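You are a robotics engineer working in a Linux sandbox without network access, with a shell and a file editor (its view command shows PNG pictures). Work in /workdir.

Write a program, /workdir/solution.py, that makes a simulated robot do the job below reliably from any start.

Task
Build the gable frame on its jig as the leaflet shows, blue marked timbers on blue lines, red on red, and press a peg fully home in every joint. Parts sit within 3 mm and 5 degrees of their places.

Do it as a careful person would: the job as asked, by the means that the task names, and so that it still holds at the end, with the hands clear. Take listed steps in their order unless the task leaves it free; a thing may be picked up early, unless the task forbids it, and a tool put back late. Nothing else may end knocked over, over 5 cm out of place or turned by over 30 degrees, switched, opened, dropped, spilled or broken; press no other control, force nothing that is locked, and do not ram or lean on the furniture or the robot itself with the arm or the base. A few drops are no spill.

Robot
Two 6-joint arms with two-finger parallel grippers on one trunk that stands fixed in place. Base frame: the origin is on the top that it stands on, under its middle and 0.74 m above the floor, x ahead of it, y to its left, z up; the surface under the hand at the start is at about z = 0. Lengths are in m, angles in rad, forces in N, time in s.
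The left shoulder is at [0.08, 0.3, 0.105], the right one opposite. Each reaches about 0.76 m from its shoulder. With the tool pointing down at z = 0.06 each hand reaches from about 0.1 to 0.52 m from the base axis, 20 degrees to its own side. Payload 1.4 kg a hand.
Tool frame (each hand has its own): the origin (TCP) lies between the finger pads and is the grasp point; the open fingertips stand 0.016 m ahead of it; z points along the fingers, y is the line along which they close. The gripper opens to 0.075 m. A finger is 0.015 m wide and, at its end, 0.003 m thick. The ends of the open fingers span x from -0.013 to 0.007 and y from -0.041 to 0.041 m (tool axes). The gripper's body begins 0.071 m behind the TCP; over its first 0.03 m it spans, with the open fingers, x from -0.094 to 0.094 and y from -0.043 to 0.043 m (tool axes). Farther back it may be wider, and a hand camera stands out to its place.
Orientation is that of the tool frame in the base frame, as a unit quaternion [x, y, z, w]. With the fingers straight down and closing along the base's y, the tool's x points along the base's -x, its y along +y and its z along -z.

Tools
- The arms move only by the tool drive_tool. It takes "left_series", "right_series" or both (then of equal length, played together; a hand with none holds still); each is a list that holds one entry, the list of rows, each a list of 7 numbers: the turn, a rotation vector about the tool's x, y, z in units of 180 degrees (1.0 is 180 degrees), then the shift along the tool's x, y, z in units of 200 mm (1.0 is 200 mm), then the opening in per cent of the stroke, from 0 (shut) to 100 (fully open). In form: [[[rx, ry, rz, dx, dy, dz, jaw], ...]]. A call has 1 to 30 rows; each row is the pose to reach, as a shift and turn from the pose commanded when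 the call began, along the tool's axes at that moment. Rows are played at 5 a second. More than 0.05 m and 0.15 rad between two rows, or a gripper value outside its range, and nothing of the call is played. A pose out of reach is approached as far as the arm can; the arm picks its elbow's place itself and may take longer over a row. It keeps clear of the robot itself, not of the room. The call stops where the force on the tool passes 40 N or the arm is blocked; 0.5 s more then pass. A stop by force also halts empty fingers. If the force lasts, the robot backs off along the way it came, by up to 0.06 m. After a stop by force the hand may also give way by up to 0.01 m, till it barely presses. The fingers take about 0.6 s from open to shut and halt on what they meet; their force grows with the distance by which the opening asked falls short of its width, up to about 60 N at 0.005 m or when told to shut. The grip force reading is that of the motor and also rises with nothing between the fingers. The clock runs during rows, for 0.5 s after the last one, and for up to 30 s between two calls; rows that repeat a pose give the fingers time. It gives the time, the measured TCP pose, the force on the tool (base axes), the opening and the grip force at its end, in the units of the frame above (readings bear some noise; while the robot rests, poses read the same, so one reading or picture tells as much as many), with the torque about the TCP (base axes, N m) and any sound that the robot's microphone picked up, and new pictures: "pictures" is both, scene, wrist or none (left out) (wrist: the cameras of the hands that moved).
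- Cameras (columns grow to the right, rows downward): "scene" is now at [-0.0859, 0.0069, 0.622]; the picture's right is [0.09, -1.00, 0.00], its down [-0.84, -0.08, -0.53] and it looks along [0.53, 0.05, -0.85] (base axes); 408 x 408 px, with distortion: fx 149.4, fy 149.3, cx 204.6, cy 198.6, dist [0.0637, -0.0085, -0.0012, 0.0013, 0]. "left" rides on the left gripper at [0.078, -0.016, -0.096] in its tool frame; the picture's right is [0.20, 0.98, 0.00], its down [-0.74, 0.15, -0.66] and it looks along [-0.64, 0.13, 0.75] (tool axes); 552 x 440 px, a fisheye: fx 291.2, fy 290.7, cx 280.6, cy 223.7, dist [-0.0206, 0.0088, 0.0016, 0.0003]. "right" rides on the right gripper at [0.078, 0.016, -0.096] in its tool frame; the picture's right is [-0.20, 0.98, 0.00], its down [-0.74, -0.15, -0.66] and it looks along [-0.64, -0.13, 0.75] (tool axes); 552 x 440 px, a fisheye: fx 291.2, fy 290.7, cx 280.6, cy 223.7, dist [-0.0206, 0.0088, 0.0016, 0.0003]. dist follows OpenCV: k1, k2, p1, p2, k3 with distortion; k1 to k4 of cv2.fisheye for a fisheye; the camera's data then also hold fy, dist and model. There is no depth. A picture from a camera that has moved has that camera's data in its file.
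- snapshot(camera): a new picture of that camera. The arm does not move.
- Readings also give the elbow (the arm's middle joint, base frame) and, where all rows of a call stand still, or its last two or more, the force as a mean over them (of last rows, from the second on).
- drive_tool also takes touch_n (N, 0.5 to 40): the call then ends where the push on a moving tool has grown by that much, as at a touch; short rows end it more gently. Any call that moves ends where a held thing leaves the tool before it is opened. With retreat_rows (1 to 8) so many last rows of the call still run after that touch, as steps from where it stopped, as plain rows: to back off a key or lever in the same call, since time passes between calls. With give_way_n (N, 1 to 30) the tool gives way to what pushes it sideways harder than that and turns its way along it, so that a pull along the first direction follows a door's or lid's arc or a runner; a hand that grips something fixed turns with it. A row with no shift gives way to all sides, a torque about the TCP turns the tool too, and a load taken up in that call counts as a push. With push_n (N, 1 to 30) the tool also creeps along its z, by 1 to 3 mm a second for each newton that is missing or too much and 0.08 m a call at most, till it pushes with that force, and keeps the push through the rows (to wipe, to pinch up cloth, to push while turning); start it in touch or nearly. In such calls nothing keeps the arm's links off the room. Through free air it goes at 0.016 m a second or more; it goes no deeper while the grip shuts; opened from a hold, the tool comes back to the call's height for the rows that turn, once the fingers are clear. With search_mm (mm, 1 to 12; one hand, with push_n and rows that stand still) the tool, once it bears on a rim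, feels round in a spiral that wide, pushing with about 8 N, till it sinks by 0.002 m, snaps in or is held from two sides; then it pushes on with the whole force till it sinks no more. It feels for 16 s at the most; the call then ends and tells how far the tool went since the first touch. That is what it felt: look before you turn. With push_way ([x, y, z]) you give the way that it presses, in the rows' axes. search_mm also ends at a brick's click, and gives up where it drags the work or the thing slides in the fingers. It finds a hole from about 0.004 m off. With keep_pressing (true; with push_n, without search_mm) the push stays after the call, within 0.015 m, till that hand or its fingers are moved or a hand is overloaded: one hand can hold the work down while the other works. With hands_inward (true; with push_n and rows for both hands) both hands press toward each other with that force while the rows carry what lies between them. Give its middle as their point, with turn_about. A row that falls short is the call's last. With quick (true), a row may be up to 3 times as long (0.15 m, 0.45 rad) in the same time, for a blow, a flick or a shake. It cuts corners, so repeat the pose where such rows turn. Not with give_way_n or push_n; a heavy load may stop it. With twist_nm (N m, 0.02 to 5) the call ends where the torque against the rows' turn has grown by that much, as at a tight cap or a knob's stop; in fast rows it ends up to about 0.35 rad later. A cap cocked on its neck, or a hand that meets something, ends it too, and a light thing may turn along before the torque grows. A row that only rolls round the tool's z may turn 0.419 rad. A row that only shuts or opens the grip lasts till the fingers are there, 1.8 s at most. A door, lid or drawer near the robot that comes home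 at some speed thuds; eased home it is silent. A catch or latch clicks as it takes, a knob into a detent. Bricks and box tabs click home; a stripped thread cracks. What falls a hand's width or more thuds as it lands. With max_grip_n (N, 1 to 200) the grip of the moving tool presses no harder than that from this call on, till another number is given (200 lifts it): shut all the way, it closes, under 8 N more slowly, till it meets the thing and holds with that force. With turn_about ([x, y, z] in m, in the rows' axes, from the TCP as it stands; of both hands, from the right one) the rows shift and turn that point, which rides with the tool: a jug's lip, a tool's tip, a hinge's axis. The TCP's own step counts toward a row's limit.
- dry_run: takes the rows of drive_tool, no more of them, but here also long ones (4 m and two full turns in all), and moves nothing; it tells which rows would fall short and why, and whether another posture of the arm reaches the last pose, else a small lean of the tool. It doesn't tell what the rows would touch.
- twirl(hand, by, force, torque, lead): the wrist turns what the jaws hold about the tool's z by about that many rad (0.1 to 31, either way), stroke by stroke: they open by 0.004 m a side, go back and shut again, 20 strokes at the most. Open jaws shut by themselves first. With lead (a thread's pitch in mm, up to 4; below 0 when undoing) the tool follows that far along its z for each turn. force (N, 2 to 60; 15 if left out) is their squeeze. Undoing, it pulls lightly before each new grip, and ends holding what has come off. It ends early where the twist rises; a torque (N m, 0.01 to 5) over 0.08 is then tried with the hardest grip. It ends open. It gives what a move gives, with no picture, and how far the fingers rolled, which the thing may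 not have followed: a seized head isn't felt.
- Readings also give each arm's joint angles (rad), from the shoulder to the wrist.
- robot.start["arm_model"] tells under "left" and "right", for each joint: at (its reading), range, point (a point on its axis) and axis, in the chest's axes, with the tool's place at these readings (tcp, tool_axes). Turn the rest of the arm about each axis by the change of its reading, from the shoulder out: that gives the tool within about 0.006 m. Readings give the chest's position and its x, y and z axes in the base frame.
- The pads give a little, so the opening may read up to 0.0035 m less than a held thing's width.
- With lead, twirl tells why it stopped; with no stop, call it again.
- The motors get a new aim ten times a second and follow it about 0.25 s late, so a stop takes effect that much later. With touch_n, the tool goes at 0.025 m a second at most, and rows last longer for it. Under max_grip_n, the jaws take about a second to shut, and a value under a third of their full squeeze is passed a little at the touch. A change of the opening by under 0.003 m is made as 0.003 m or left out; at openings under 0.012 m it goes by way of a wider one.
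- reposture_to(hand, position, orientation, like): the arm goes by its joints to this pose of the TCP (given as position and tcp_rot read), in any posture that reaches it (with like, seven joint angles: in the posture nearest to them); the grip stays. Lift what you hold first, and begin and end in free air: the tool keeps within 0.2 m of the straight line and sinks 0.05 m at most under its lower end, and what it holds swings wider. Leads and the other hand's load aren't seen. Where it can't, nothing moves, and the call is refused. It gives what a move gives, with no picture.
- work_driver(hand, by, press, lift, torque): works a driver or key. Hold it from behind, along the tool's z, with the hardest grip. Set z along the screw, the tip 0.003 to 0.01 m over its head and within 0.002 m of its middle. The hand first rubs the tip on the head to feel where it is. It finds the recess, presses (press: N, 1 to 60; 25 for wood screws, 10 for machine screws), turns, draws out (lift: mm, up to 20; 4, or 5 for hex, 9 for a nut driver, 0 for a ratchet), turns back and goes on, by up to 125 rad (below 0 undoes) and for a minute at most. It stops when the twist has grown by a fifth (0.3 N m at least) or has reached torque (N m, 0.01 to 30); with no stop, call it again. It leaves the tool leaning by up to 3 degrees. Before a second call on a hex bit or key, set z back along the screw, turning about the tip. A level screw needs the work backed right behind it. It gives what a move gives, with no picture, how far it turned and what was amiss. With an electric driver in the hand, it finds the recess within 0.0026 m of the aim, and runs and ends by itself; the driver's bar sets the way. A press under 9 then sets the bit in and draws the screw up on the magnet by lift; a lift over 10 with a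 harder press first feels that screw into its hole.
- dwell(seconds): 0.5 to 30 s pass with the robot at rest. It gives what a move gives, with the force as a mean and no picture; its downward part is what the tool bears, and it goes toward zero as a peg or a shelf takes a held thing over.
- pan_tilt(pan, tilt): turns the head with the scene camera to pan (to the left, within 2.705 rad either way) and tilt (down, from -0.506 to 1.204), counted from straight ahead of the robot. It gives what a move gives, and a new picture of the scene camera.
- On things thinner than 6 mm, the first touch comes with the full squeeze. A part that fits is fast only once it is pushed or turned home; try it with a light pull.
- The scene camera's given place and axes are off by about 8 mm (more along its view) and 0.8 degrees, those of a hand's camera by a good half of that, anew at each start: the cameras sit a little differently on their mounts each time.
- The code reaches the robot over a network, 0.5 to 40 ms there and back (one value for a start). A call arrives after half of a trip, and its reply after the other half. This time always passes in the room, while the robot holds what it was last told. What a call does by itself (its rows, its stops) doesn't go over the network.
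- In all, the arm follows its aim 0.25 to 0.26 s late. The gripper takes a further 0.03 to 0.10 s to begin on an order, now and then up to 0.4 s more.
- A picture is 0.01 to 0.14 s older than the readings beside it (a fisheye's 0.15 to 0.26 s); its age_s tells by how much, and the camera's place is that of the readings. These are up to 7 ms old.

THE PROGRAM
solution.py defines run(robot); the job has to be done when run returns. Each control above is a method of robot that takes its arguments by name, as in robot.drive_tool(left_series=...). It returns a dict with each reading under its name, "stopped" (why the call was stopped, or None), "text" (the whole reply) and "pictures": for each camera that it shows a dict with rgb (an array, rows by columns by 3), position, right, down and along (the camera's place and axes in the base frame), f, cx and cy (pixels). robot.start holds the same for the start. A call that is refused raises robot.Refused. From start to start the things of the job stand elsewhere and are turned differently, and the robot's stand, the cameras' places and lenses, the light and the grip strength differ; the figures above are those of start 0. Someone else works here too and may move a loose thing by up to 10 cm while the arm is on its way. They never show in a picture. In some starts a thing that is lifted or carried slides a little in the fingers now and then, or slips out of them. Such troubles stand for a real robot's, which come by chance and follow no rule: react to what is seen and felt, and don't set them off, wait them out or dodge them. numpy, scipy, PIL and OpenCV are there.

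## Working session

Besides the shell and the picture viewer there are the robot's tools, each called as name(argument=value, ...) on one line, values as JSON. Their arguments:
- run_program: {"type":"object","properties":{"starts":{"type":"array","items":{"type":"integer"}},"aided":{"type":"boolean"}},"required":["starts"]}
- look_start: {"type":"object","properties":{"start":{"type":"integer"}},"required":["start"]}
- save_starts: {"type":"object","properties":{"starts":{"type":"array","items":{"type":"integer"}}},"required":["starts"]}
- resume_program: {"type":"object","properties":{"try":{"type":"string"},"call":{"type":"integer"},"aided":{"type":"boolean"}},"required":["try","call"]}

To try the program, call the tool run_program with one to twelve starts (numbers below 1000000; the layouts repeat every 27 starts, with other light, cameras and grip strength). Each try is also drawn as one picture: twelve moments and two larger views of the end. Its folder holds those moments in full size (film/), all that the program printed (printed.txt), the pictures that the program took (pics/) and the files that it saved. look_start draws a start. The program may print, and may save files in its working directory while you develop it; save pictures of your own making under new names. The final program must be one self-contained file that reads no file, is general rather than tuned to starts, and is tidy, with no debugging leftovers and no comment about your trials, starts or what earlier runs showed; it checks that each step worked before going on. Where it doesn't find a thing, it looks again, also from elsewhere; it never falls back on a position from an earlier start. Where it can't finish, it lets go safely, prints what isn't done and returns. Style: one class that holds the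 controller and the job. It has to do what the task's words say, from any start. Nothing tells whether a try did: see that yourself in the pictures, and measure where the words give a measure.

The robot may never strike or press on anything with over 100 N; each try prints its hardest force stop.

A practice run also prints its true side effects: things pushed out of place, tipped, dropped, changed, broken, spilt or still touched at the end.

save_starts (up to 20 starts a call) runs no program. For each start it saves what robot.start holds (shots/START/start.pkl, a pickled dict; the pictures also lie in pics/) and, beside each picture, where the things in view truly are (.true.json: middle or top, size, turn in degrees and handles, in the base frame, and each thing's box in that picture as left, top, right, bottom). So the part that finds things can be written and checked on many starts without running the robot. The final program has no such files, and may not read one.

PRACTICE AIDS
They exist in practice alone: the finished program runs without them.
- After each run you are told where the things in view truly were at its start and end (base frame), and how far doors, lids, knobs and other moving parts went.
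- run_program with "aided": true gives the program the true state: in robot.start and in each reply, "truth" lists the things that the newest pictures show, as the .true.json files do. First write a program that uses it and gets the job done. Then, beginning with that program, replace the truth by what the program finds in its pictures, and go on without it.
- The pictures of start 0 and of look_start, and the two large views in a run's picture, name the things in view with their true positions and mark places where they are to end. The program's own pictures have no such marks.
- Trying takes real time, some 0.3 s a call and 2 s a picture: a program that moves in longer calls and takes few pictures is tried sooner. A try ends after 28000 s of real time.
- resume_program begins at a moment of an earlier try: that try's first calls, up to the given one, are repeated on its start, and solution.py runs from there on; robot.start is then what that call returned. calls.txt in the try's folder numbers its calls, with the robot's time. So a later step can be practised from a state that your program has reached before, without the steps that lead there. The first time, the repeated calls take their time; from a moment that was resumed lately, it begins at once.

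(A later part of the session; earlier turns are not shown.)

```bash
cd /workdir; cat src/d_control.py src/e_motion.py
```

```text
# -------------------------------------------------------------------------------- controller

DRAG = np.array([4, 12, 11, 7, 7, 6]) * MM  # how far each joint trails its aim (rad)
BACKLASH = 2 * MM  # how far a link trails its motor (rad)
JOINT_NOISE = 1.5 * MM  # what the calibration leaves unexplained in a joint (rad)
# Prior spread of an arm's calibration: joint offsets, sag per N m, camera mount, and the arm's stand.
ARM_PRIOR = np.r_[0.02, 0.02, 0.02, 0.05, 0.03, 0.05, np.full(6, 0.003),
                  np.repeat([0.006, 0.003], 3), 0.008, 0.012, 0.005, 0.005, 0.003, 0.002]
JIG_PRIOR = np.array([0.025, 0.02, 0.05])
# Where the tool stands for the calibration: x, y toward the arm's own side and z over the jig, roll and lean.
CALIBRATION_POSES = [(0.0, 0.04, 0.15, 0.0, 0.0), (0.02, 0.12, 0.08, 0.8, 0.25), (-0.04, 0.08, 0.1, 1.7, 0.0),
                     (-0.06, -0.08, 0.08, 0.7, -0.3), (0.02, -0.1, 0.1, -0.3, 0.0), (0.11, 0.03, 0.07, -0.9, 0.2),
                     (0.02, 0.08, 0.12, -1.7, -0.2), (-0.06, 0.13, 0.07, -0.8, 0.0)]
APPROACH = 0.05  # how high over a thing the straight way down to it begins
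TIMBER_OPENING, SEAT_OPENING = 0.034, 0.027  # of the fingers, to pick a timber and to leave it in its seat
TIPPING = 1.12  # how far a timber is rolled before it is let fall onto its next face
PEG_ROOM = 0.012  # how much wider than a peg the fingers open to pick it
HEAD_TILTS = (0.26, 0.4, 0.55, 0.7)  # of the tool against a peg that it holds by the head
HANDOVER = np.array([0.55, 0.22, 2.02, 0.98, 0.81, 1.51])  # the right arm's joints as it holds out a peg
MEETING = forward("right", HANDOVER) @ shift(7 * MM, 0, 10 * MM) @ spin(Y, -np.pi / 2)  # that peg's pose
DRAG_WAY, DRAG_OPENING = 0.025, 0.008  # how far a peg is dragged when no grip suits it, and with what opening
TRAVEL_FLOOR = 0.055  # nothing on the table or the jig reaches this high
AWKWARD = 16  # a grip on a peg that costs more than this is not tried
CLEARLY, FAINTLY = 0.75, 0.6  # scores from which a peg is taken to be there, and to be worth a closer look

Plan = namedtuple("Plan", "cost peg arm tool width handy")


class Trouble(Exception):
    """A step did not go as planned."""


class GableBuilder:
    """Holds the controller of both arms and does the job with it."""

    def __init__(self, robot):
        self.robot = robot
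        self.reply = robot.start
        self.rng = np.random.default_rng(0)
        self.timbers = {name: timber_model(name) for name in TIMBERS}
        self.block, self.pegs, self.failed_grips = block_model(), [], []
        self.lines = jig_lines(list(self.timbers.values()))
        self.arms = [self.new_arm(hand, 3 + len(ARM_PRIOR) * i) for i, hand in enumerate(SIDE)]
        self.left, self.right = self.arms
        self.guess = np.r_[spot_jig(robot.start["pictures"]["scene"]), 0 * ARM_PRIOR, 0 * ARM_PRIOR]
        self.prior = np.diag(np.r_[JIG_PRIOR, ARM_PRIOR, ARM_PRIOR]**2)
        self.calibration, self.calibration_cov = self.guess.copy(), self.prior
        self.sightings = []
        self.leaflet, self.leaflet_margin = shift(0.22, -0.01, -BOARD_TOP), 0.025  # its foot in the jig's frame

    def new_arm(self, hand, first):
        tool = self.read_pose(hand)
        q, picture = inverse(hand, tool), self.reply["pictures"][hand]
        return SimpleNamespace(hand=hand, q=q, want=q, aim=q, way=np.zeros(6), synced=False, opening=STROKE,
                               width=STROKE, held=None, grip=None, unknowns=slice(first, first + len(ARM_PRIOR)),
                               lens=picture, mount=inv(tool) @ camera_pose(picture), board_tints=[])

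    def read_pose(self, hand):
        pose = shift(*self.reply[hand + "_position"])
        pose[:3, :3] = Rotation.from_quat(self.reply[hand + "_tcp_rot"]).as_matrix()
        return pose

    # ---- the calibrated model

    @property
    def jig(self):
        return shift(*self.calibration[:2], BOARD_TOP) @ spin(Z, self.calibration[2])

    def bias(self, arm, q):
        """True joint angles less the read ones."""
        offsets, sag, _, _ = np.split(self.calibration[arm.unknowns], 4)
        return offsets + sag * gravity_torque(arm.hand, q)

    def stand(self, arm):
        """How the whole arm stands off its nominal pose."""
        return motion(self.calibration[arm.unknowns][18:], arm_base(arm.hand))

    def joints(self, arm, tool):
        """The joint readings at which the tool truly has this pose."""
        q = inverse(arm.hand, inv(self.stand(arm)) @ tool)
        return q - self.bias(arm, q - self.calibration[arm.unknowns][:6])

    def link_angles(self, arm):
        return arm.q + BACKLASH * np.clip((arm.q - arm.aim) / DRAG, -1, 1)

    def tool(self, arm, q=None):
        """The tool's true pose, now or at these joint readings."""
        q = self.link_angles(arm) if q is None else q
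        return self.stand(arm) @ forward(arm.hand, q + self.bias(arm, q))

    def mount(self, arm):
        """The camera's true pose in the tool frame."""
        return motion(self.calibration[arm.unknowns][12:18], place(arm.mount)) @ arm.mount

    def camera_model(self, arm, q):
        """The camera's pose, its slope against the calibration, and its noise, relative to the jig."""
        tool = self.tool(arm, q)
        camera = tool @ self.mount(arm)
        joints = jacobian(arm.hand, q + self.bias(arm, q), place(camera))
        slope = np.zeros((6, len(self.calibration)))
        stand = np.eye(6)
        stand[3:, :3] = np.cross(np.eye(3), place(camera) - arm_base(arm.hand)).T
        slope[:, arm.unknowns] = np.c_[joints, joints * gravity_torque(arm.hand, q),
                                       np.kron(np.eye(2), tool[:3, :3]), stand]
        slope[3:5, :2] = -np.eye(2)
        slope[:, 2] = -np.r_[0, 0, 1, np.cross([0, 0, 1], place(camera) - place(self.jig))]
        return camera, slope, JOINT_NOISE**2 * joints @ joints.T + spread([5e-4] * 3, [2e-4] * 3)

    def refit(self):
        """Fits the jig's pose and both arms' errors to all sightings of the jig."""
        for _ in range(4):
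            information = inv(self.prior)
            pull = information @ (self.guess - self.calibration)
            for arm, q, seen, cov in self.sightings:
                camera, slope, noise = self.camera_model(arm, q)
                miss, weight = twist_between(camera, self.jig @ seen), inv(cov + noise)
                information += slope.T @ weight @ slope
                pull += slope.T @ weight @ miss
            self.calibration_cov = inv(information)
            self.calibration = self.calibration + self.calibration_cov @ pull

    # ---- seeing

    def make_view(self, arm, picture):
        """A picture with the camera's pose, the doubt in that pose, and the pixels that the gripper leaves free."""
        pose, slope, noise = self.camera_model(arm, self.link_angles(arm))
        view = SimpleNamespace(picture=picture, pose=pose, arm=arm, keys=None,
                               cov=slope @ self.calibration_cov @ slope.T + noise)
        view.free = self.free_pixels(view, self.view_tool(view), arm.width)
        view.oak = oak_map(picture["rgb"], np.percentile(arm.board_tints, 60, 0)) if arm.board_tints else None
        return view

    @staticmethod
    def free_pixels(view, tool, opening):
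        rows, columns = np.indices(view.picture["rgb"].shape[:2])
        inside = np.hypot(columns - view.picture["cx"], rows - view.picture["cy"]) < 295
        return hide(view, np.pad(inside[6:-6, 6:-6], 6).astype(np.uint8),
                    [apply(tool, solid) for solid in gripper_solids(opening)])

    def view_tool(self, view):
        return view.pose @ inv(self.mount(view.arm))

    def sight_jig(self, view):
        """Adds a view of the bare jig to the calibration; tells whether the jig was seen."""
        lines = moved(self.jig, self.lines)
        if len(self.sightings) < 3 or np.trace(view.cov[:3, :3]) > 0.008**2:
            view.pose = inv(search_lines(view, lines, view.cov, self.rng)) @ view.pose
        fit = fit_edges(view, lines, view.free, place(view.pose), spread([0.02] * 3, [0.005] * 3), (6, 4, 2.5, 2.5))
        view.pose = inv(fit.motion) @ view.pose
        if fit.count < 80 or fit.share < 0.6:
            return False
        self.sightings.append((view.arm, self.link_angles(view.arm), inv(self.jig) @ view.pose, fit.cov))
        self.refit()
        bare = apply(self.jig, np.c_[self.rng.uniform(BOARD[0], BOARD[2], (300, 2)), np.zeros(300)])
        bare = bare[visible(view, bare) & (steepness(place(view.pose), bare) > 0.7)]
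        view.arm.board_tints += list(tints(sample(blur(np.float32(view.picture["rgb"]), 1), project(view, bare))))
        return True

    # ---- what is in the way

    def hull(self, arm, opening=None):
        """Points on the gripper, its camera and what it holds, in the tool frame."""
        parts = [solid[::3] for solid in gripper_solids(arm.opening if opening is None else opening)]
        parts += [] if arm.held is None else [solid[::2] for solid in solids(arm.held, arm.grip)]
        return np.vstack(parts + [place(arm.mount) + 0.015 * np.r_[np.eye(3), -np.eye(3)]])

    def room(self, points):
        """Least distance of each set of points from the leaflet and the robot's body."""
        _, across, ahead = np.moveaxis(apply(inv(self.sheet(self.leaflet)), points), -1, 0)
        leaflet = np.maximum.reduce([ahead, np.abs(across) - LEAFLET[2, 1], points[..., 2] - 0.265])
        return np.minimum(leaflet.min(-1) - self.leaflet_margin, body_gap(points))

    def sheet(self, foot):
        """The frame of the leaflet's leaning face."""
        return self.jig @ foot @ spin(Y, -LEAFLET_SLOPE)

    def relief(self, things):
        """Heights in whole millimetres of the jig, its pins and these things."""
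        ring = rim(0, 8)[:, :3] * PIN_RADIUS / HOLE_RADIUS
        prisms = [apply(self.jig, np.c_[BOARD, np.zeros(4)])]
        prisms += [apply(self.jig, ring + (*pin, PIN_HEIGHT)) for pin in PINS]
        prisms += [prism for thing in things if thing.pose is not None for prism in solids(thing, thing.pose)]
        relief = np.zeros((1600, 1000), np.uint8)
        for prism in sorted(prisms, key=lambda points: points[:, 2].max()):
            cv2.fillConvexPoly(relief, cv2.convexHull(cell(prism)), round(prism[:, 2].max() / MM))
        return relief

    def things(self, but=None):
        return [thing for thing in (*self.timbers.values(), self.block, *self.pegs) if thing is not but]

    def reachable(self, arm, tools, hull, margin=0.05):
        """Whether the arm reaches these tool poses with room round the hull."""
        return (slack(self.joints(arm, tools)) > margin) & (self.room(apply(tools, hull)) > 5 * MM)

    # ---- moving

    def take(self, reply):
        self.reply = reply
        for arm in self.arms:
            arm.q, arm.width = inverse(arm.hand, self.read_pose(arm.hand)), reply[arm.hand + "_grip_width"]

    def resync(self, arm):
        """Commands the pose that the arm has, so that its commanded pose is known again."""
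        q = np.clip(arm.q, LOWER + 0.01, UPPER - 0.01)
        pose = forward(arm.hand, q)
        with contextlib.suppress(self.robot.Refused):  # after a stop, the commanded pose is near enough to it
            self.take(self.robot.reposture_to(hand=arm.hand, position=place(pose).tolist(),
                                              orientation=Rotation.from_matrix(pose[:3, :3]).as_quat().tolist()))
        arm.want, arm.aim, arm.way, arm.synced = q, q, np.zeros(6), True

    def drive(self, arm, aims, hold=0, look=False, **options):
        """Plays joint aims as rows of the tool; with look it gives the view at the end."""
        rows = [arm.aim]
        for aim in np.clip(aims, LOWER + 0.003, UPPER - 0.003):
            step = twist_between(*forward(arm.hand, np.array([rows[-1], aim])))
            count = int(max(norm(step[:3]) / 0.14, norm(step[3:]) / 0.045)) + 1
            rows += list(np.linspace(rows[-1], aim, count + 1)[1:])
        rows = np.array(rows[1:] + rows[-1:] * (hold + look))
        for first in range(0, len(rows), 30):
            part = rows[first:first + 30]
            steps = inv(forward(arm.hand, arm.aim)) @ forward(arm.hand, part)
            series = np.c_[Rotation.from_matrix(steps[:, :3, :3]).as_rotvec() / np.pi, place(steps) / 0.2,
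                           np.full(len(part), 100 * arm.opening / STROKE)]
            pictures = "wrist" if look and first + 30 >= len(rows) else "none"
            self.take(self.robot.drive_tool(**{arm.hand + "_series": [series.tolist()]}, pictures=pictures, **options))
            arm.aim = part[-1]
            arm.synced = not self.reply["stopped"] and "out of reach" not in self.reply["text"]
            missing = norm(place(forward(arm.hand, arm.q)) - place(forward(arm.hand, arm.want)))
            if self.reply["stopped"] or not arm.synced and missing > 0.012:
                raise Trouble(f"the {arm.hand} arm stopped short ({self.reply['stopped'] or 'out of reach'})")
        return self.make_view(arm, self.reply["pictures"][arm.hand]) if look else None

    def follow(self, arm, path, push=None, **options):
        """Leads the joints along a path; each aim runs ahead by what friction holds the joint back.

        A push is a point of the tool and the force with which it is to bear down by the end of the path."""
        aims = []
        for row, q in enumerate(path, 1):
            arm.way = np.where(np.abs(q - arm.want) > 2e-4, np.sign(q - arm.want), arm.way)
            arm.want = q
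            aims.append(q + DRAG * arm.way)
            if push:
                aims[-1] += strain(arm.hand, q, push[0], [0, 0, -push[1] * min(1.5 * row / len(path), 1)])
        return self.drive(arm, aims, **options)

    def wiggle(self, arm, point, rocking, sideways, down, toward=(0, 0), **options):
        """Bears down on a point of the tool while a sideways force circles, and rocks with the leading side low.

        Rocking maps a level axis to the turn about it; toward shifts the middle of the circles."""
        self.ready(arm)
        rows, tool = np.arange(1, 30), shift(*toward) @ self.tool(arm, arm.q)
        ways = spin(Z, rows * np.pi / 3)[:, :3, 0] * np.sin(rows * np.pi / 29)[:, None]**0.6
        turns = motion(np.c_[np.cross([0, 0, 1], ways) @ rocking, 0 * ways], apply(tool, point[None])[0])
        aims = self.joints(arm, turns @ tool) + strain(arm.hand, arm.q, point, sideways * ways - (0, 0, down))
        arm.want, arm.way = arm.q, np.zeros(6)
        return self.drive(arm, np.where(np.isnan(aims), arm.q, aims), **options)

    def bear(self, arm, point, force):
        """Bears straight down with a point of the tool."""
        self.ready(arm)
        arm.want, arm.way = arm.q, np.zeros(6)
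        self.drive(arm, np.linspace(arm.aim, arm.q + strain(arm.hand, arm.q, point, [0, 0, -force]), 5)[1:], hold=2)

    def ready(self, arm):
        if not arm.synced:
            self.resync(arm)

    def move(self, arm, tool, pace=0.02, **options):
        """Takes the tool to a pose in a straight line, by at most pace a row."""
        self.ready(arm)
        start = self.tool(arm, arm.want)
        twist = twist_between(start, tool)
        shares = eased(max(norm(twist[3:]), norm(twist[:3]) / 3) / pace)
        path = self.joints(arm, motion(shares[:, None] * twist, place(start)) @ start)
        if slack(path).min() < -0.03:
            raise Trouble(f"the {arm.hand} arm does not reach there")
        return self.follow(arm, path, **options)

    def steer(self, arm, view, tool, **options):
        """Takes the tool to a pose from where the view shows it."""
        return self.correct(arm, tool @ inv(self.view_tool(view)) @ self.tool(arm), **options)

    def descend(self, arm, view, tool, pace):
        """Steers the tool down to a pose, and once more if the readings show it at another height."""
        goal = tool @ inv(self.view_tool(view)) @ self.tool(arm)
        self.correct(arm, goal, pace=pace)
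        print('    descended', ((place(self.tool(arm)) - place(goal)) * 1e3).round(1))
        if abs(self.tool(arm)[2, 3] - goal[2, 3]) > 3 * MM:
            self.correct(arm, goal, pace=pace)
            print('    again', ((place(self.tool(arm)) - place(goal)) * 1e3).round(1))

    def correct(self, arm, tool, **options):
        """Takes the tool to a pose from where the readings put it; a joint that goes on its way keeps its lag."""
        self.ready(arm)
        q, goal = self.link_angles(arm), self.joints(arm, tool)
        arm.want = np.where((goal - q) * arm.way < -MM, q, arm.want)
        if slack(goal) < -0.03:
            raise Trouble(f"the {arm.hand} arm does not reach there")
        return self.move(arm, self.tool(arm, goal + arm.want - q), **options)

    def ease(self, arm, **options):
        """Lets the arm rest where it is, without pushing on anything."""
        self.ready(arm)
        start, arm.want, arm.way = arm.aim, arm.q, np.zeros(6)
        return self.drive(arm, np.linspace(start, arm.q, 4)[1:], **options)

    def rise(self, arm, height, **options):
        """Lifts the tool as straight up as the joints' limits allow."""
        self.ready(arm)
        path = [arm.want]
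        for step in np.diff(eased(height / 0.015), prepend=0) * height:
            q = path[-1]
            slope = jacobian(arm.hand, q, place(forward(arm.hand, q))) * np.repeat([0.1, 1], 3)[:, None]
            stiffness = 1e-5 + 1e-6 / np.maximum(np.minimum(q - LOWER, UPPER - q) - 0.01, 1e-3)**3
            path.append(q + np.linalg.solve(slope.T @ slope + np.diag(stiffness), slope[5] * step))
        return self.follow(arm, path[1:], **options)

    def route(self, arm, goal, hull):
        """A path of the joints that keeps the hull clear: the flattest arc that will do, or else some detour."""
        arcs = sorted(itertools.product((0, 0.06, 0.15, 0.3, 0.5), (0, 0.15, 0.4), (0, -1, 1)),
                      key=lambda arc: arc[0] + arc[1] + 0.2 * abs(arc[2]))
        arcs = [([0, -back - fold, 1.4 * fold, 0.6 * back, 0, 0], late) for back, fold, late in arcs]
        detours = zip(self.rng.normal(size=(400, 6)) * np.linspace(0.15, 0.5, 400)[:, None], itertools.cycle((0, -1, 1)))
        shares, routes = np.linspace(0, 1, 61)[:, None], []
        for ways, allowed in ((arcs, 0.012), (detours, 0.018)):
            for bow, late in ways:
                line = arm.want + (shares + late * (shares**2 - shares) * [-1, 0, 0, 0, 1, 1]) * (goal - arm.want)
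                path = line + np.sin(np.pi * shares)**0.7 * bow
                path = np.clip(path, np.minimum(LOWER + 0.03, line), np.maximum(UPPER - 0.03, line))
                points = apply(self.tool(arm, path), hull)
                gaps = np.c_[points[..., 2].min(1) - TRAVEL_FLOOR, self.room(points) - 0.02]
                routes.append(((np.minimum(gaps[[0, -1]].min(0), 0) - gaps).max(), path))
                if routes[-1][0] < MM:
                    break
            shortfall, path = min(routes, key=lambda route: route[0])
            if shortfall < allowed:
                return path
            print('    detour', self.robot.n, shortfall)
        raise Trouble(f"the {arm.hand} arm finds no free way")

    def travel(self, arm, tool, look=False):
        """Takes the tool to a pose by the joints, in an arc over everything on the table.

        The view is taken in a call of its own, since the arm may be late at the end of a long way."""
        self.ready(arm)
        hull, goal = self.hull(arm), self.joints(arm, tool)
        if slack(goal) < 0:
            raise Trouble(f"the {arm.hand} arm does not reach there")
        lacking = TRAVEL_FLOOR - apply(self.tool(arm, arm.want), hull)[:, 2].min()
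        if lacking > 0.01:
            self.rise(arm, lacking)
        path = self.route(arm, goal, hull)
        tools = self.tool(arm, path)
        steps = twist_between(tools[:-1], tools[1:])
        sizes = [norm(steps[:, :3]) / 0.125, norm(steps[:, 3:]) / 0.04, np.abs(np.diff(path, axis=0)).max(1) / 0.15]
        rows = np.r_[0, np.cumsum(np.max(sizes, 0) + 1e-6)]
        marks = eased(rows[-1]) * rows[-1]
        self.follow(arm, np.transpose([np.interp(marks, rows, angles) for angles in path.T]))
        return self.look(arm) if look else None

    def look(self, arm):
        self.ready(arm)
        return self.drive(arm, [arm.aim], look=True)

    def set_opening(self, arm, opening, **options):
        self.ready(arm)
        arm.opening = float(np.clip(opening, 0, STROKE))
        return self.drive(arm, [arm.aim], hold=3, **options)

    def park(self, arm):
        """Takes an arm out of the other one's way."""
        spot = arm_base(arm.hand) + (0.27, 0.09 * SIDE[arm.hand], 0.02)
        if norm(place(self.tool(arm)) - spot) > 0.03:
            self.travel(arm, upright(arm.hand, spot, 0.15))

    def other(self, arm):
        return self.right if arm is self.left else self.left

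    # ---- calibration

    def calibrate(self, arm):
        """Looks at the jig's lines from varied postures until the arm's errors are known."""
        self.park(self.other(arm))
        side, seen = SIDE[arm.hand], 0
        for x, y, z, roll, lean in CALIBRATION_POSES + CALIBRATION_POSES[::-1]:
            spot = apply(self.jig, np.array([[x, side * y - 0.04 * (side < 0), z]]))[0]
            tools = upright(arm.hand, spot, np.arange(0, 1, 0.1), side * roll, side * lean)
            tools = tools[self.reachable(arm, tools, self.hull(arm), 0.1)]
            if len(tools):
                seen += self.sight_jig(self.travel(arm, tools[0], look=True))
            if seen == len(CALIBRATION_POSES):
                return
        if seen < 4:
            raise Trouble(f"the {arm.hand} camera does not find the jig")
```

```bash
cd /workdir; cat src/f_survey.py src/g_grasp.py
```

```text
    # ---- finding things

    def table_spots(self, arm):
        """A grid over the arm's side of the table."""
        spots = grid(np.arange(0.0, 0.72, 0.02), np.arange(-0.52, 0.68, 0.02), [0.01]).T
        own = (spots[:, 1] - self.jig[1, 3]) * SIDE[arm.hand] > 0
        return spots[own & (self.room(spots[:, None]) > -0.01) & (norm(spots - arm_base(arm.hand)) < 0.68)]

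    def survey(self, arm, spots, most=12, passes=1):
        """Yields views that show each spot so many times, from as few places as will do, and new ones each time."""
        self.park(self.other(arm))
        arm.opening = STROKE
        azimuth, radius, roll = grid(np.arange(-2.0, 2.01, 0.25), np.arange(0.18, 0.6, 0.06), (0, -0.8, 0.8, -1.6, 1.6))
        places = arm_base(arm.hand) + np.c_[radius * np.cos(azimuth), radius * np.sin(azimuth), 0 * radius + 0.025]
        places[:, :2] += self.rng.uniform(-0.03, 0.03, 2)
        tools = upright(arm.hand, places[:, None], np.arange(0, 0.8, 0.15), roll[:, None])
        able = self.reachable(arm, tools, self.hull(arm), 0.08)
        able &= ((places[:, 1] * SIDE[arm.hand] > -0.1) & (np.abs(places[:, 1]) < 0.62) & (places[:, 0] > 0.03))[:, None]
        tools = tools[np.arange(len(tools)), able.argmax(1)][able.any(1)]
        blind = SimpleNamespace(picture=arm.lens, pose=self.mount(arm))
        blind.free = cv2.erode(self.free_pixels(blind, np.eye(4), STROKE), np.ones((15, 15), np.uint8))
        eyes = place(tools @ blind.pose)[:, None]
        covers = visible(blind, apply(inv(tools), spots)) & (steepness(eyes, spots) > 0.72)
        wanted = np.full(len(spots), passes)
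        for _ in range(most):
            gain = covers @ np.maximum(wanted, 0)
            if gain.max() <= 0.004 * len(spots):
                return
            best = (gain / (1 + 0.08 * norm(self.joints(arm, tools) - arm.want))).argmax()
            yield self.travel(arm, tools[best], look=True)
            wanted = wanted - covers[best]
            covers &= norm(eyes - eyes[best]) > 0.1 * (passes > 1)

    def ground(self, points):
        """Height of the jig or the table under these points."""
        return BOARD_TOP * (outside(BOARD, (points[..., :2] - self.jig[:2, 3]) @ self.jig[:2, :2]) < 0)

    def locate_leaflet(self, views):
        """Finds where the leaflet stands behind the jig, which lets the hands come closer to it."""
        x, y, turn = grid(np.arange(0.195, 0.25, 0.003), np.arange(-0.06, 0.06, 0.003), np.linspace(-0.03, 0.03, 5))
        feet, edges = shift(x, y, -BOARD_TOP) @ spin(Z, turn), trace(LEAFLET, 0, WOOD)[::4]
        scores = sum(outline_score(view, edges[edges[:, 0] < 0.2], self.sheet(feet)) for view in views)
        print('leaflet', scores.max(), place(feet[scores.argmax()]))
        if scores.max() > 10:
            self.leaflet, self.leaflet_margin = feet[scores.argmax()], 8 * MM

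    def detect(self, thing, views):
        """Updates the pose of a timber or the block from these views; tells whether they show it."""
        for view in views:
            view.keys = view.keys or find_keys(view)
        poses = [] if thing.pose is None else [thing.pose[None]]
        for ground in (0, BOARD_TOP):
            guesses = guess_poses(views, thing, ground)
            poses.append(guesses[self.ground(place(guesses)) == ground])
        poses, fits = np.concatenate(poses), []
        taken = self.relief([other for other in (*self.timbers.values(), self.block) if other is not thing])
        core = apply(poses, around(thing.outline * (0.9, 0.5), -thing.height, 24))
        poses = poses[(height(taken, core) < core[..., 2] + 5 * MM).all(1)]
        scores = np.array([outline_score(view, thing.edges[::3], poses) for view in views])
        for i in np.argsort(-np.sort(scores, 0)[-2:].sum(0))[:10]:
            for j in np.argsort(-scores[:, i])[:2]:
                if scores[j, i] > 0:
                    fit = fit_thing(views[j], thing, poses[i], spread([0.004, 0.004, 0.03], [4 * MM, 4 * MM, MM]), radii=(5, 3, 2.5))
                    if fit.share > 0.78 and fit.count > 0.25 * len(thing.edges) and well_marked(views[j], thing, fit.pose):
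                        fits.append(fit)
        if fits:
            thing.pose = max(fits, key=lambda fit: fit.evidence).pose
        return bool(fits)

    @staticmethod
    def best_views(views, spot, most):
        """The views that show a spot most steeply."""
        patch = spot + 3 * rim(0, 4)[:, :3]
        merits = [visible(view, patch).mean() * steepness(place(view.pose), spot) for view in views]
        return [views[i] for i in np.argsort(merits)[::-1][:most] if merits[i] > 0.5]

    def masked(self, views, prisms):
        """Copies of the views in which these prisms and the leaflet's pictures are hidden."""
        pictures = np.tile(apply(self.sheet(self.leaflet), around(np.maximum(LEAFLET, (0.03, -1)), 0)), (2, 1))
        return [SimpleNamespace(**{**vars(view), "free": hide(view, view.free, [pictures, *prisms])}) for view in views]

    def detect_pegs(self, views, near=None):
        """The loose pegs that these views show, the clearest first; all of them, or those round a spot."""
        found, relief = [], self.relief([*self.timbers.values(), self.block])
        views = self.masked(views, [solids(peg, peg.pose)[0] for peg in self.placed_pegs()])
        for hole in () if self.block.pose is None else apply(self.block.pose, self.block.holes):
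            poses = shift(*(hole + np.outer(np.arange(0, 10, 2), [0, 0, MM])).T) @ DOWN
            scores = [peg_score(view, poses, HEAD_OUTLINE) for view in self.best_views(views, hole, 3)]
            if scores and np.mean(scores, 0).max() > 0.5:
                found.append((1.0, poses[np.mean(scores, 0).argmax()]))
        spots = np.vstack([peg_spots(view) for view in views])
        spots = spots[(self.room(spots[:, None]) > -0.02) & on_table(spots)]
        spots = spots if near is None else np.vstack([near, spots[norm(spots - near) < 0.08]])
        for spot in spots[~np.triu(norm(spots[:, None] - spots) < 8 * MM, 1).any(0)]:
            chosen = self.best_views(views, spot, 4)
            if chosen:
                found.append(search_peg(chosen, spot, relief, self.rng))
        pegs = []
        for score, pose in sorted(found, key=lambda item: -item[0]):
            if score > FAINTLY and not any(overlap(pose, peg.pose) for peg in pegs + self.placed_pegs()):
                pegs.append(new_peg(pose, score))
        return pegs

    def placed_pegs(self):
        """The pegs that stand in joints, home or not."""
        return [peg for peg in self.pegs if peg.joint]

    def seated_pegs(self):
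        return [peg for peg in self.pegs if peg.seated]

    def take_stock(self, passes=1):
        """Looks over both sides of the table, so many times, for the timbers, the block and the pegs."""
        sides = [list(self.survey(arm, self.table_spots(arm), 12 * passes, passes)) for arm in (self.right, self.left)]
        self.locate_leaflet(sides[0] + sides[1])
        for thing in sorted((*self.timbers.values(), self.block), key=lambda thing: -np.ptp(thing.outline[:, 0])):
            if not thing.seated:
                self.detect(thing, sides[0] + sides[1])
        self.pegs = self.placed_pegs()
        self.add_pegs(self.detect_pegs(sides[0]) + self.detect_pegs(sides[1]))

    def add_pegs(self, pegs):
        """Notes those of these pegs that are new; the faint ones only as long as any are missing."""
        for new in sorted(pegs, key=lambda peg: -peg.score):
            wanted = new.score > CLEARLY or len(self.pegs) < len(JOINTS)
            if wanted and not any(overlap(new.pose, peg.pose) for peg in self.pegs):
                self.pegs.append(new)

    def find(self, timber):
        """Looks for a timber where it was last seen, and then everywhere; tells whether it is the right way up."""
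        last = place(self.jig) if timber.last_seen is None else timber.last_seen
        arms = sorted(self.arms, key=lambda arm: norm(arm_base(arm.hand) - last))
        nearby = last * (1, 1, 0) + grid(np.arange(-0.16, 0.17, 0.02), np.arange(-0.16, 0.17, 0.02), [0.01]).T
        for arm, spots, most in [(arms[0], nearby, 4)] + [(arm, self.table_spots(arm), 12) for arm in arms]:
            views = []
            for view in self.survey(arm, spots, most):
                views.append(view)
                if self.detect(timber, views):
                    return True
            score, *spot = max((bar_spot(view, timber.length) for view in self.unexplained(views)), default=[0])
            print('  bar', self.robot.n, score, spot)
            if score > 0.3:
                upright_timber = self.size_up(timber, spot)
                if timber.pose is not None:
                    return upright_timber
        raise Trouble(f"the {timber.name} is not to be seen")

    def unexplained(self, views):
        """Copies of the views in which all known wood is hidden, and the strip of table behind the jig."""
        strip_of_table = apply(self.jig, around(BOARD * (0.07, 1) + (0.2, 0), -BOARD_TOP))
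        known = [solids(thing, thing.pose)[0] for thing in (*self.timbers.values(), self.block) if thing.pose is not None]
        return self.masked(views, [np.tile(strip_of_table, (2, 1)), *known])

    def size_up(self, timber, spot):
        """Looks from several sides at a timber that leans or has rolled over; tells whether its top face is up."""
        points = apply(shift(*spot[:2], 0.03) @ spin(Z, spot[2]), around(1.2 * timber.outline, 0))
        arm = min(self.arms, key=lambda arm: norm(arm_base(arm.hand)[:2] - spot[:2]))
        views = list(self.survey(arm, points, 3, passes=3))
        if not views or self.detect(timber, views):
            return True
        score, middle = search_bar(self.unexplained(views), timber.length, spot, self.rng)
        print('  sized', self.robot.n, score, place(middle), middle[:3, 0])
        if score < 0.15:
            return False
        timber.pose = middle @ shift(z=HEIGHT / 2)
        turn, roll, along = grid((0, np.pi), np.linspace(-0.6, 0.6, 5), (0, -8 * MM, 8 * MM))
        poses, fits = middle @ shift(along) @ spin(Z, turn) @ spin(X, roll) @ shift(z=HEIGHT / 2), []
        for view, pose in itertools.product(views, poses):
            fit = fit_thing(view, timber, pose, spread([0.1, 0.03, 0.03], [5 * MM, 3 * MM, 4 * MM], pose))
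            if fit.share > 0.75 and fit.count > 0.25 * len(timber.edges) and well_marked(view, timber, fit.pose):
                fits.append(fit)
        if fits:
            timber.pose = max(fits, key=lambda fit: fit.evidence).pose
        print('  fits', sorted((fit.count, round(fit.share, 2)) for fit in fits)[-4:], place(timber.pose @ shift(z=-0.01)), timber.pose[2, :2])
        return bool(fits)

    def lose(self, thing, near):
        """Notes that a thing is no longer where it was thought to be."""
        thing.pose, thing.last_seen = None, near
        self.pegs = [peg for peg in self.pegs if peg is not thing]

    @staticmethod
    def shows(view, thing, pose):
        """Whether a good part of a flat thing at this pose would be in plain view."""
        points = apply(pose, thing.edges[:, :3])
        return (visible(view, points) & (steepness(place(view.pose), points) > 0.6)).mean() > 0.4

    def review(self, view):
        """Brings the loose things near the fingers up to date, since someone may have moved them."""
        spot = place(self.view_tool(view)) * (1, 1, 0)
        loose = [thing for thing in (*self.timbers.values(), self.block) if not thing.seated]
        for thing in loose:
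            if thing.pose is not None and self.shows(view, thing, thing.pose):
                fit = fit_thing(view, thing, thing.pose, spread([0.004, 0.004, 0.03], [3 * MM, 3 * MM, MM]))
                if fit.share < 0.5:
                    self.lose(thing, place(thing.pose))
        for thing in loose:
            if thing.pose is None and thing.last_seen is not None and norm(thing.last_seen - spot) < 0.25:
                self.detect(thing, [view])

    # ---- seeing the frame

    def frame_edges(self, view):
        """The edges that each seated timber shows beside the others."""
        seated = [timber for timber in self.timbers.values() if timber.seated]
        parts = {}
        for timber in seated:
            edges = exposed(view, timber, timber.pose)
            tops = apply(timber.pose, timber.holes[timber.holes[:, 2] == 0])
            beside = [outside(other.outline, apply(inv(other.pose), edges[:, :3])) > 2 * MM
                      for other in seated if other is not timber]
            parts[timber.name] = edges[np.all(beside, 0) | (norm(edges[:, None, :3] - tops) < 5 * MM).any(1)]
        return parts

    def localise(self, view):
        """Corrects a view's pose by the jig's lines and the seated timbers, then their poses by the view."""
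        covers = [solid for peg in self.pegs for solid in solids(peg, peg.pose)[:2 - peg.seated]]
        if view.arm.held is not None:
            covers += solids(view.arm.held, self.view_tool(view) @ view.arm.grip)
        free, lines, parts = hide(view, view.free, covers, 5), moved(self.jig, self.lines), self.frame_edges(view)
        bare = hide(view, free, [solids(t, t.pose)[0] for t in self.timbers.values() if t.pose is not None], 2)
        edges = np.vstack([lines[sample(bare, project(view, lines[:, :3])) > 0], *parts.values()])
        fit = fit_edges(view, edges, free, place(view.pose), 2 * view.cov + spread([0.002] * 3, [0.5 * MM] * 3))
        if fit.count < 25 or fit.share < 0.5:
            raise Trouble("the jig is not where it was")
        view.pose = inv(fit.motion) @ view.pose
        for name, edges in parts.items():
            timber = self.timbers[name]
            edges = edges[steepness(place(view.pose), edges[:, :3]) > 0.6]
            fit = fit_edges(view, edges, free, place(timber.pose), spread([1e-4, 1e-4, 0.006], [0.7 * MM, 0.7 * MM, 1e-5]), (6, 3, 2.5))
            if fit.count > 15:
                timber.pose = fit.motion @ timber.pose
        return view

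    # ---- choosing grips

    def widened(self, but):
        """The relief of all other things, widened by one millimetre after another."""
        reliefs = [self.relief(self.things(but))]
        for step in range(7):
            reliefs.append(cv2.dilate(reliefs[-1], cv2.getStructuringElement(1 - step % 2, (3, 3))))
        return reliefs

    def costs(self, arm, tools, openings, reliefs):
        """How awkward each tool pose is, for the joints and for the room round the fingers; endless if it cannot be."""
        free = np.minimum(slack(self.joints(arm, tools)), slack(self.joints(arm, shift(z=APPROACH) @ tools)))
        able, costs = free > 0.03, np.full(free.shape, np.inf)
        points = apply(tools[able], np.vstack([finger_points(openings), place(arm.mount) + (0.02, 0, 0.01)]))
        column, row = np.moveaxis(cell(points), -1, 0)
        margin = sum((relief[row, column] * MM < points[..., 2] + MM).all(-1) for relief in reliefs) - 1.0
        margin = np.minimum(margin, (self.room(points) + 8 * MM) / MM)
        costs[able] = np.where(margin > 0, 16 / np.maximum(margin, 1)**2 + 0.15 / free[able], np.inf)
        costs[able] += (np.maximum(0.045 - body_gap(points), 0) / 0.01)**2
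        for failed in self.failed_grips:
            costs += 6 * (norm(tools[..., :3, 3] - place(failed)) < 0.02) * (norm(tools[..., :3, :3] - failed[:3, :3]).max(-1) < 0.35)
        return costs

    def free_spots(self, thing, reliefs, lying=np.eye(4)):
        """Poses within reach of both arms at which the thing would lie on level ground, clear of all else."""
        x, y, turn = grid(np.arange(-0.24, 0.16, 0.03), np.arange(-0.43, 0.35, 0.035), np.arange(0, 2 * np.pi, np.pi / 8))
        poses, body = self.jig @ shift(x, y) @ spin(Z, turn), np.vstack(solids(thing, lying))
        poses = level(poses, self.ground(place(poses)) - body[:, 2].min())
        points = apply(poses, body)
        clear = height(reliefs[-1], points).max(-1) < points[..., 2].min(-1) + MM
        borne = height(reliefs[0], points).min(-1) > points[..., 2].min(-1) - MM
        if thing.name == "peg":
            clear &= np.min([self.seat_gap(timber, points) for timber in self.timbers.values()], 0) > 0.02
        return poses[clear & borne & (self.room(points) > 0.015)] @ lying

    def seat_gap(self, timber, points):
        """How far each set of points stays from a timber's seat."""
        return outside(timber.outline, apply(inv(self.jig @ timber.seat), points)).min(-1)

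    # ---- gripping and letting go

    def reach_for(self, arm, tool, up=(0, 0, 1)):
        """Takes the open hand to a view from over a grip, which counts as failed until something is taken up with it."""
        self.park(self.other(arm))
        self.failed_grips.append(tool)
        arm.opening = 0.06
        return self.travel(arm, shift(*np.multiply(up, APPROACH)) @ tool, look=True)

    def shut(self, arm, width):
        """Closes the fingers; tells whether they hold something of this width."""
        with contextlib.suppress(Trouble):
            self.set_opening(arm, 0)
        return max(width - 5 * MM, 4 * MM) < arm.width < max(width, 2 * HEAD_RADIUS) + 3 * MM

    def grasp(self, arm, thing, grip, width):
        """Closes the fingers on a thing that is to sit in them as the grip says."""
        if not self.shut(arm, width):
            self.let_go(arm, max(width, arm.width) + 12 * MM)
            raise Trouble(f"the fingers missed the {thing.name}")
        self.lose(thing, place(self.tool(arm)))
        arm.held, arm.grip = thing, grip
        self.failed_grips.pop()

    def lift(self, arm, **options):
        return self.move(arm, shift(z=APPROACH) @ self.tool(arm, arm.want), pace=0.01, **options)

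    def let_go(self, arm, opening, **options):
        """Opens the fingers and lifts them straight off."""
        self.ease(arm)
        self.set_opening(arm, opening)
        arm.held = None
        return self.lift(arm, **options)

    @staticmethod
    def check_hold(arm):
        if arm.width < 3 * MM:
            raise Trouble(f"the {arm.held.name} slipped out")

    def measure_grip(self, view, doubt):
        """Measures how the held timber sits in the fingers; doubt is how far it may have slid (m)."""
        arm, tool, fits = view.arm, self.view_tool(view), []
        self.check_hold(arm)
        cov = spread([0.006, 12 * doubt, 0.006], [doubt, 0.7 * MM, doubt], tool)
        starts = shift(*np.insert(grid((0, -7, 7, -14, 14), (0, 5, -5)) * MM, 1, 0, 0)) @ spin(Y, [[0], [-0.12], [0.12]])
        for start in starts.reshape(-1, 4, 4):
            fits.append(fit_thing(view, arm.held, tool @ start @ arm.grip, cov, place(tool)))
            if fits[0].share > 0.76:
                break
        fit = max(fits, key=lambda fit: fit.evidence)
        if fit.share < 0.5:
            raise Trouble(f"the {arm.held.name} is not to be seen in the fingers")
        arm.grip = inv(tool) @ fit.pose
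        return view

    def lay_down(self, arm, pose):
        """Lays the held thing down at a pose."""
        thing = arm.held
        thing.joint = None
        self.park(self.other(arm))
        view = self.travel(arm, shift(z=APPROACH) @ pose @ inv(arm.grip), look=True)
        self.check_hold(arm)
        if thing.name != "peg":
            with contextlib.suppress(Trouble):
                self.measure_grip(view, 2 * MM)
        self.steer(arm, view, shift(z=-MM) @ pose @ inv(arm.grip), pace=0.008)
        self.let_go(arm, arm.width + 12 * MM)
        thing.pose = pose
        if thing.name == "peg":
            self.pegs.append(thing)

    def set_aside(self, arm):
        """Lays the held thing down at the nearest free spot that its grip allows."""
        thing, reliefs = arm.held, self.widened(arm.held)
        leans = spin(Y, np.pi / 2 + np.array([0, 0.5, 1.0])) if thing.name == "peg" else [np.eye(4)]
        for drop, lying in itertools.product((0, 5 * MM, 12 * MM), leans):
            poses = self.free_spots(thing, reliefs, lying)
            costs = self.costs(arm, shift(z=drop) @ poses @ inv(arm.grip), [arm.width + 12 * MM], reliefs)
            if costs.min(initial=np.inf) < np.inf:
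                return self.lay_down(arm, poses[(costs + 10 * norm(place(poses) - place(self.tool(arm)))).argmin()])
        self.move(arm, shift(z=TRAVEL_FLOOR - apply(self.tool(arm), self.hull(arm))[:, 2].min() - 0.018) @ self.tool(arm))
        self.lose(thing, place(self.tool(arm)))
        self.let_go(arm, arm.width + 12 * MM)

    def recover(self):
        """Brings both hands back to being empty and clear of the table."""
        for arm in self.arms:
            self.set_opening(arm, arm.opening)
            if arm.held is not None and arm.width < 3 * MM:
                self.lose(arm.held, place(self.tool(arm)))
                arm.held = None
            if arm.held is not None and arm.held.name == "peg" and arm.held.joint:
                if (self.tool(arm) @ arm.grip)[2, 3] < self.home(arm.held.joint)[2, 3] + SHANK - 4 * MM:
                    self.leave_peg(arm)  # pulling at it would lift its timber
            lacking = TRAVEL_FLOOR - apply(self.tool(arm), self.hull(arm))[:, 2].min()
            if lacking > 0:
                self.rise(arm, lacking)
        for arm in self.arms:
            if arm.held is not None:
                self.set_aside(arm)

    def persist(self, step, *arguments, tries=20):
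        """Does a step of the job, and again after clearing up what went wrong."""
        for attempt in range(tries):
            try:
                if attempt:
                    self.recover()
                return step(*arguments)
            except (Trouble, self.robot.Refused) as trouble:
                print('TROUBLE', trouble, self.robot.n); dump(self, f'trouble{self.robot.n}.pkl')
                reason = trouble
        raise Trouble(reason)
```

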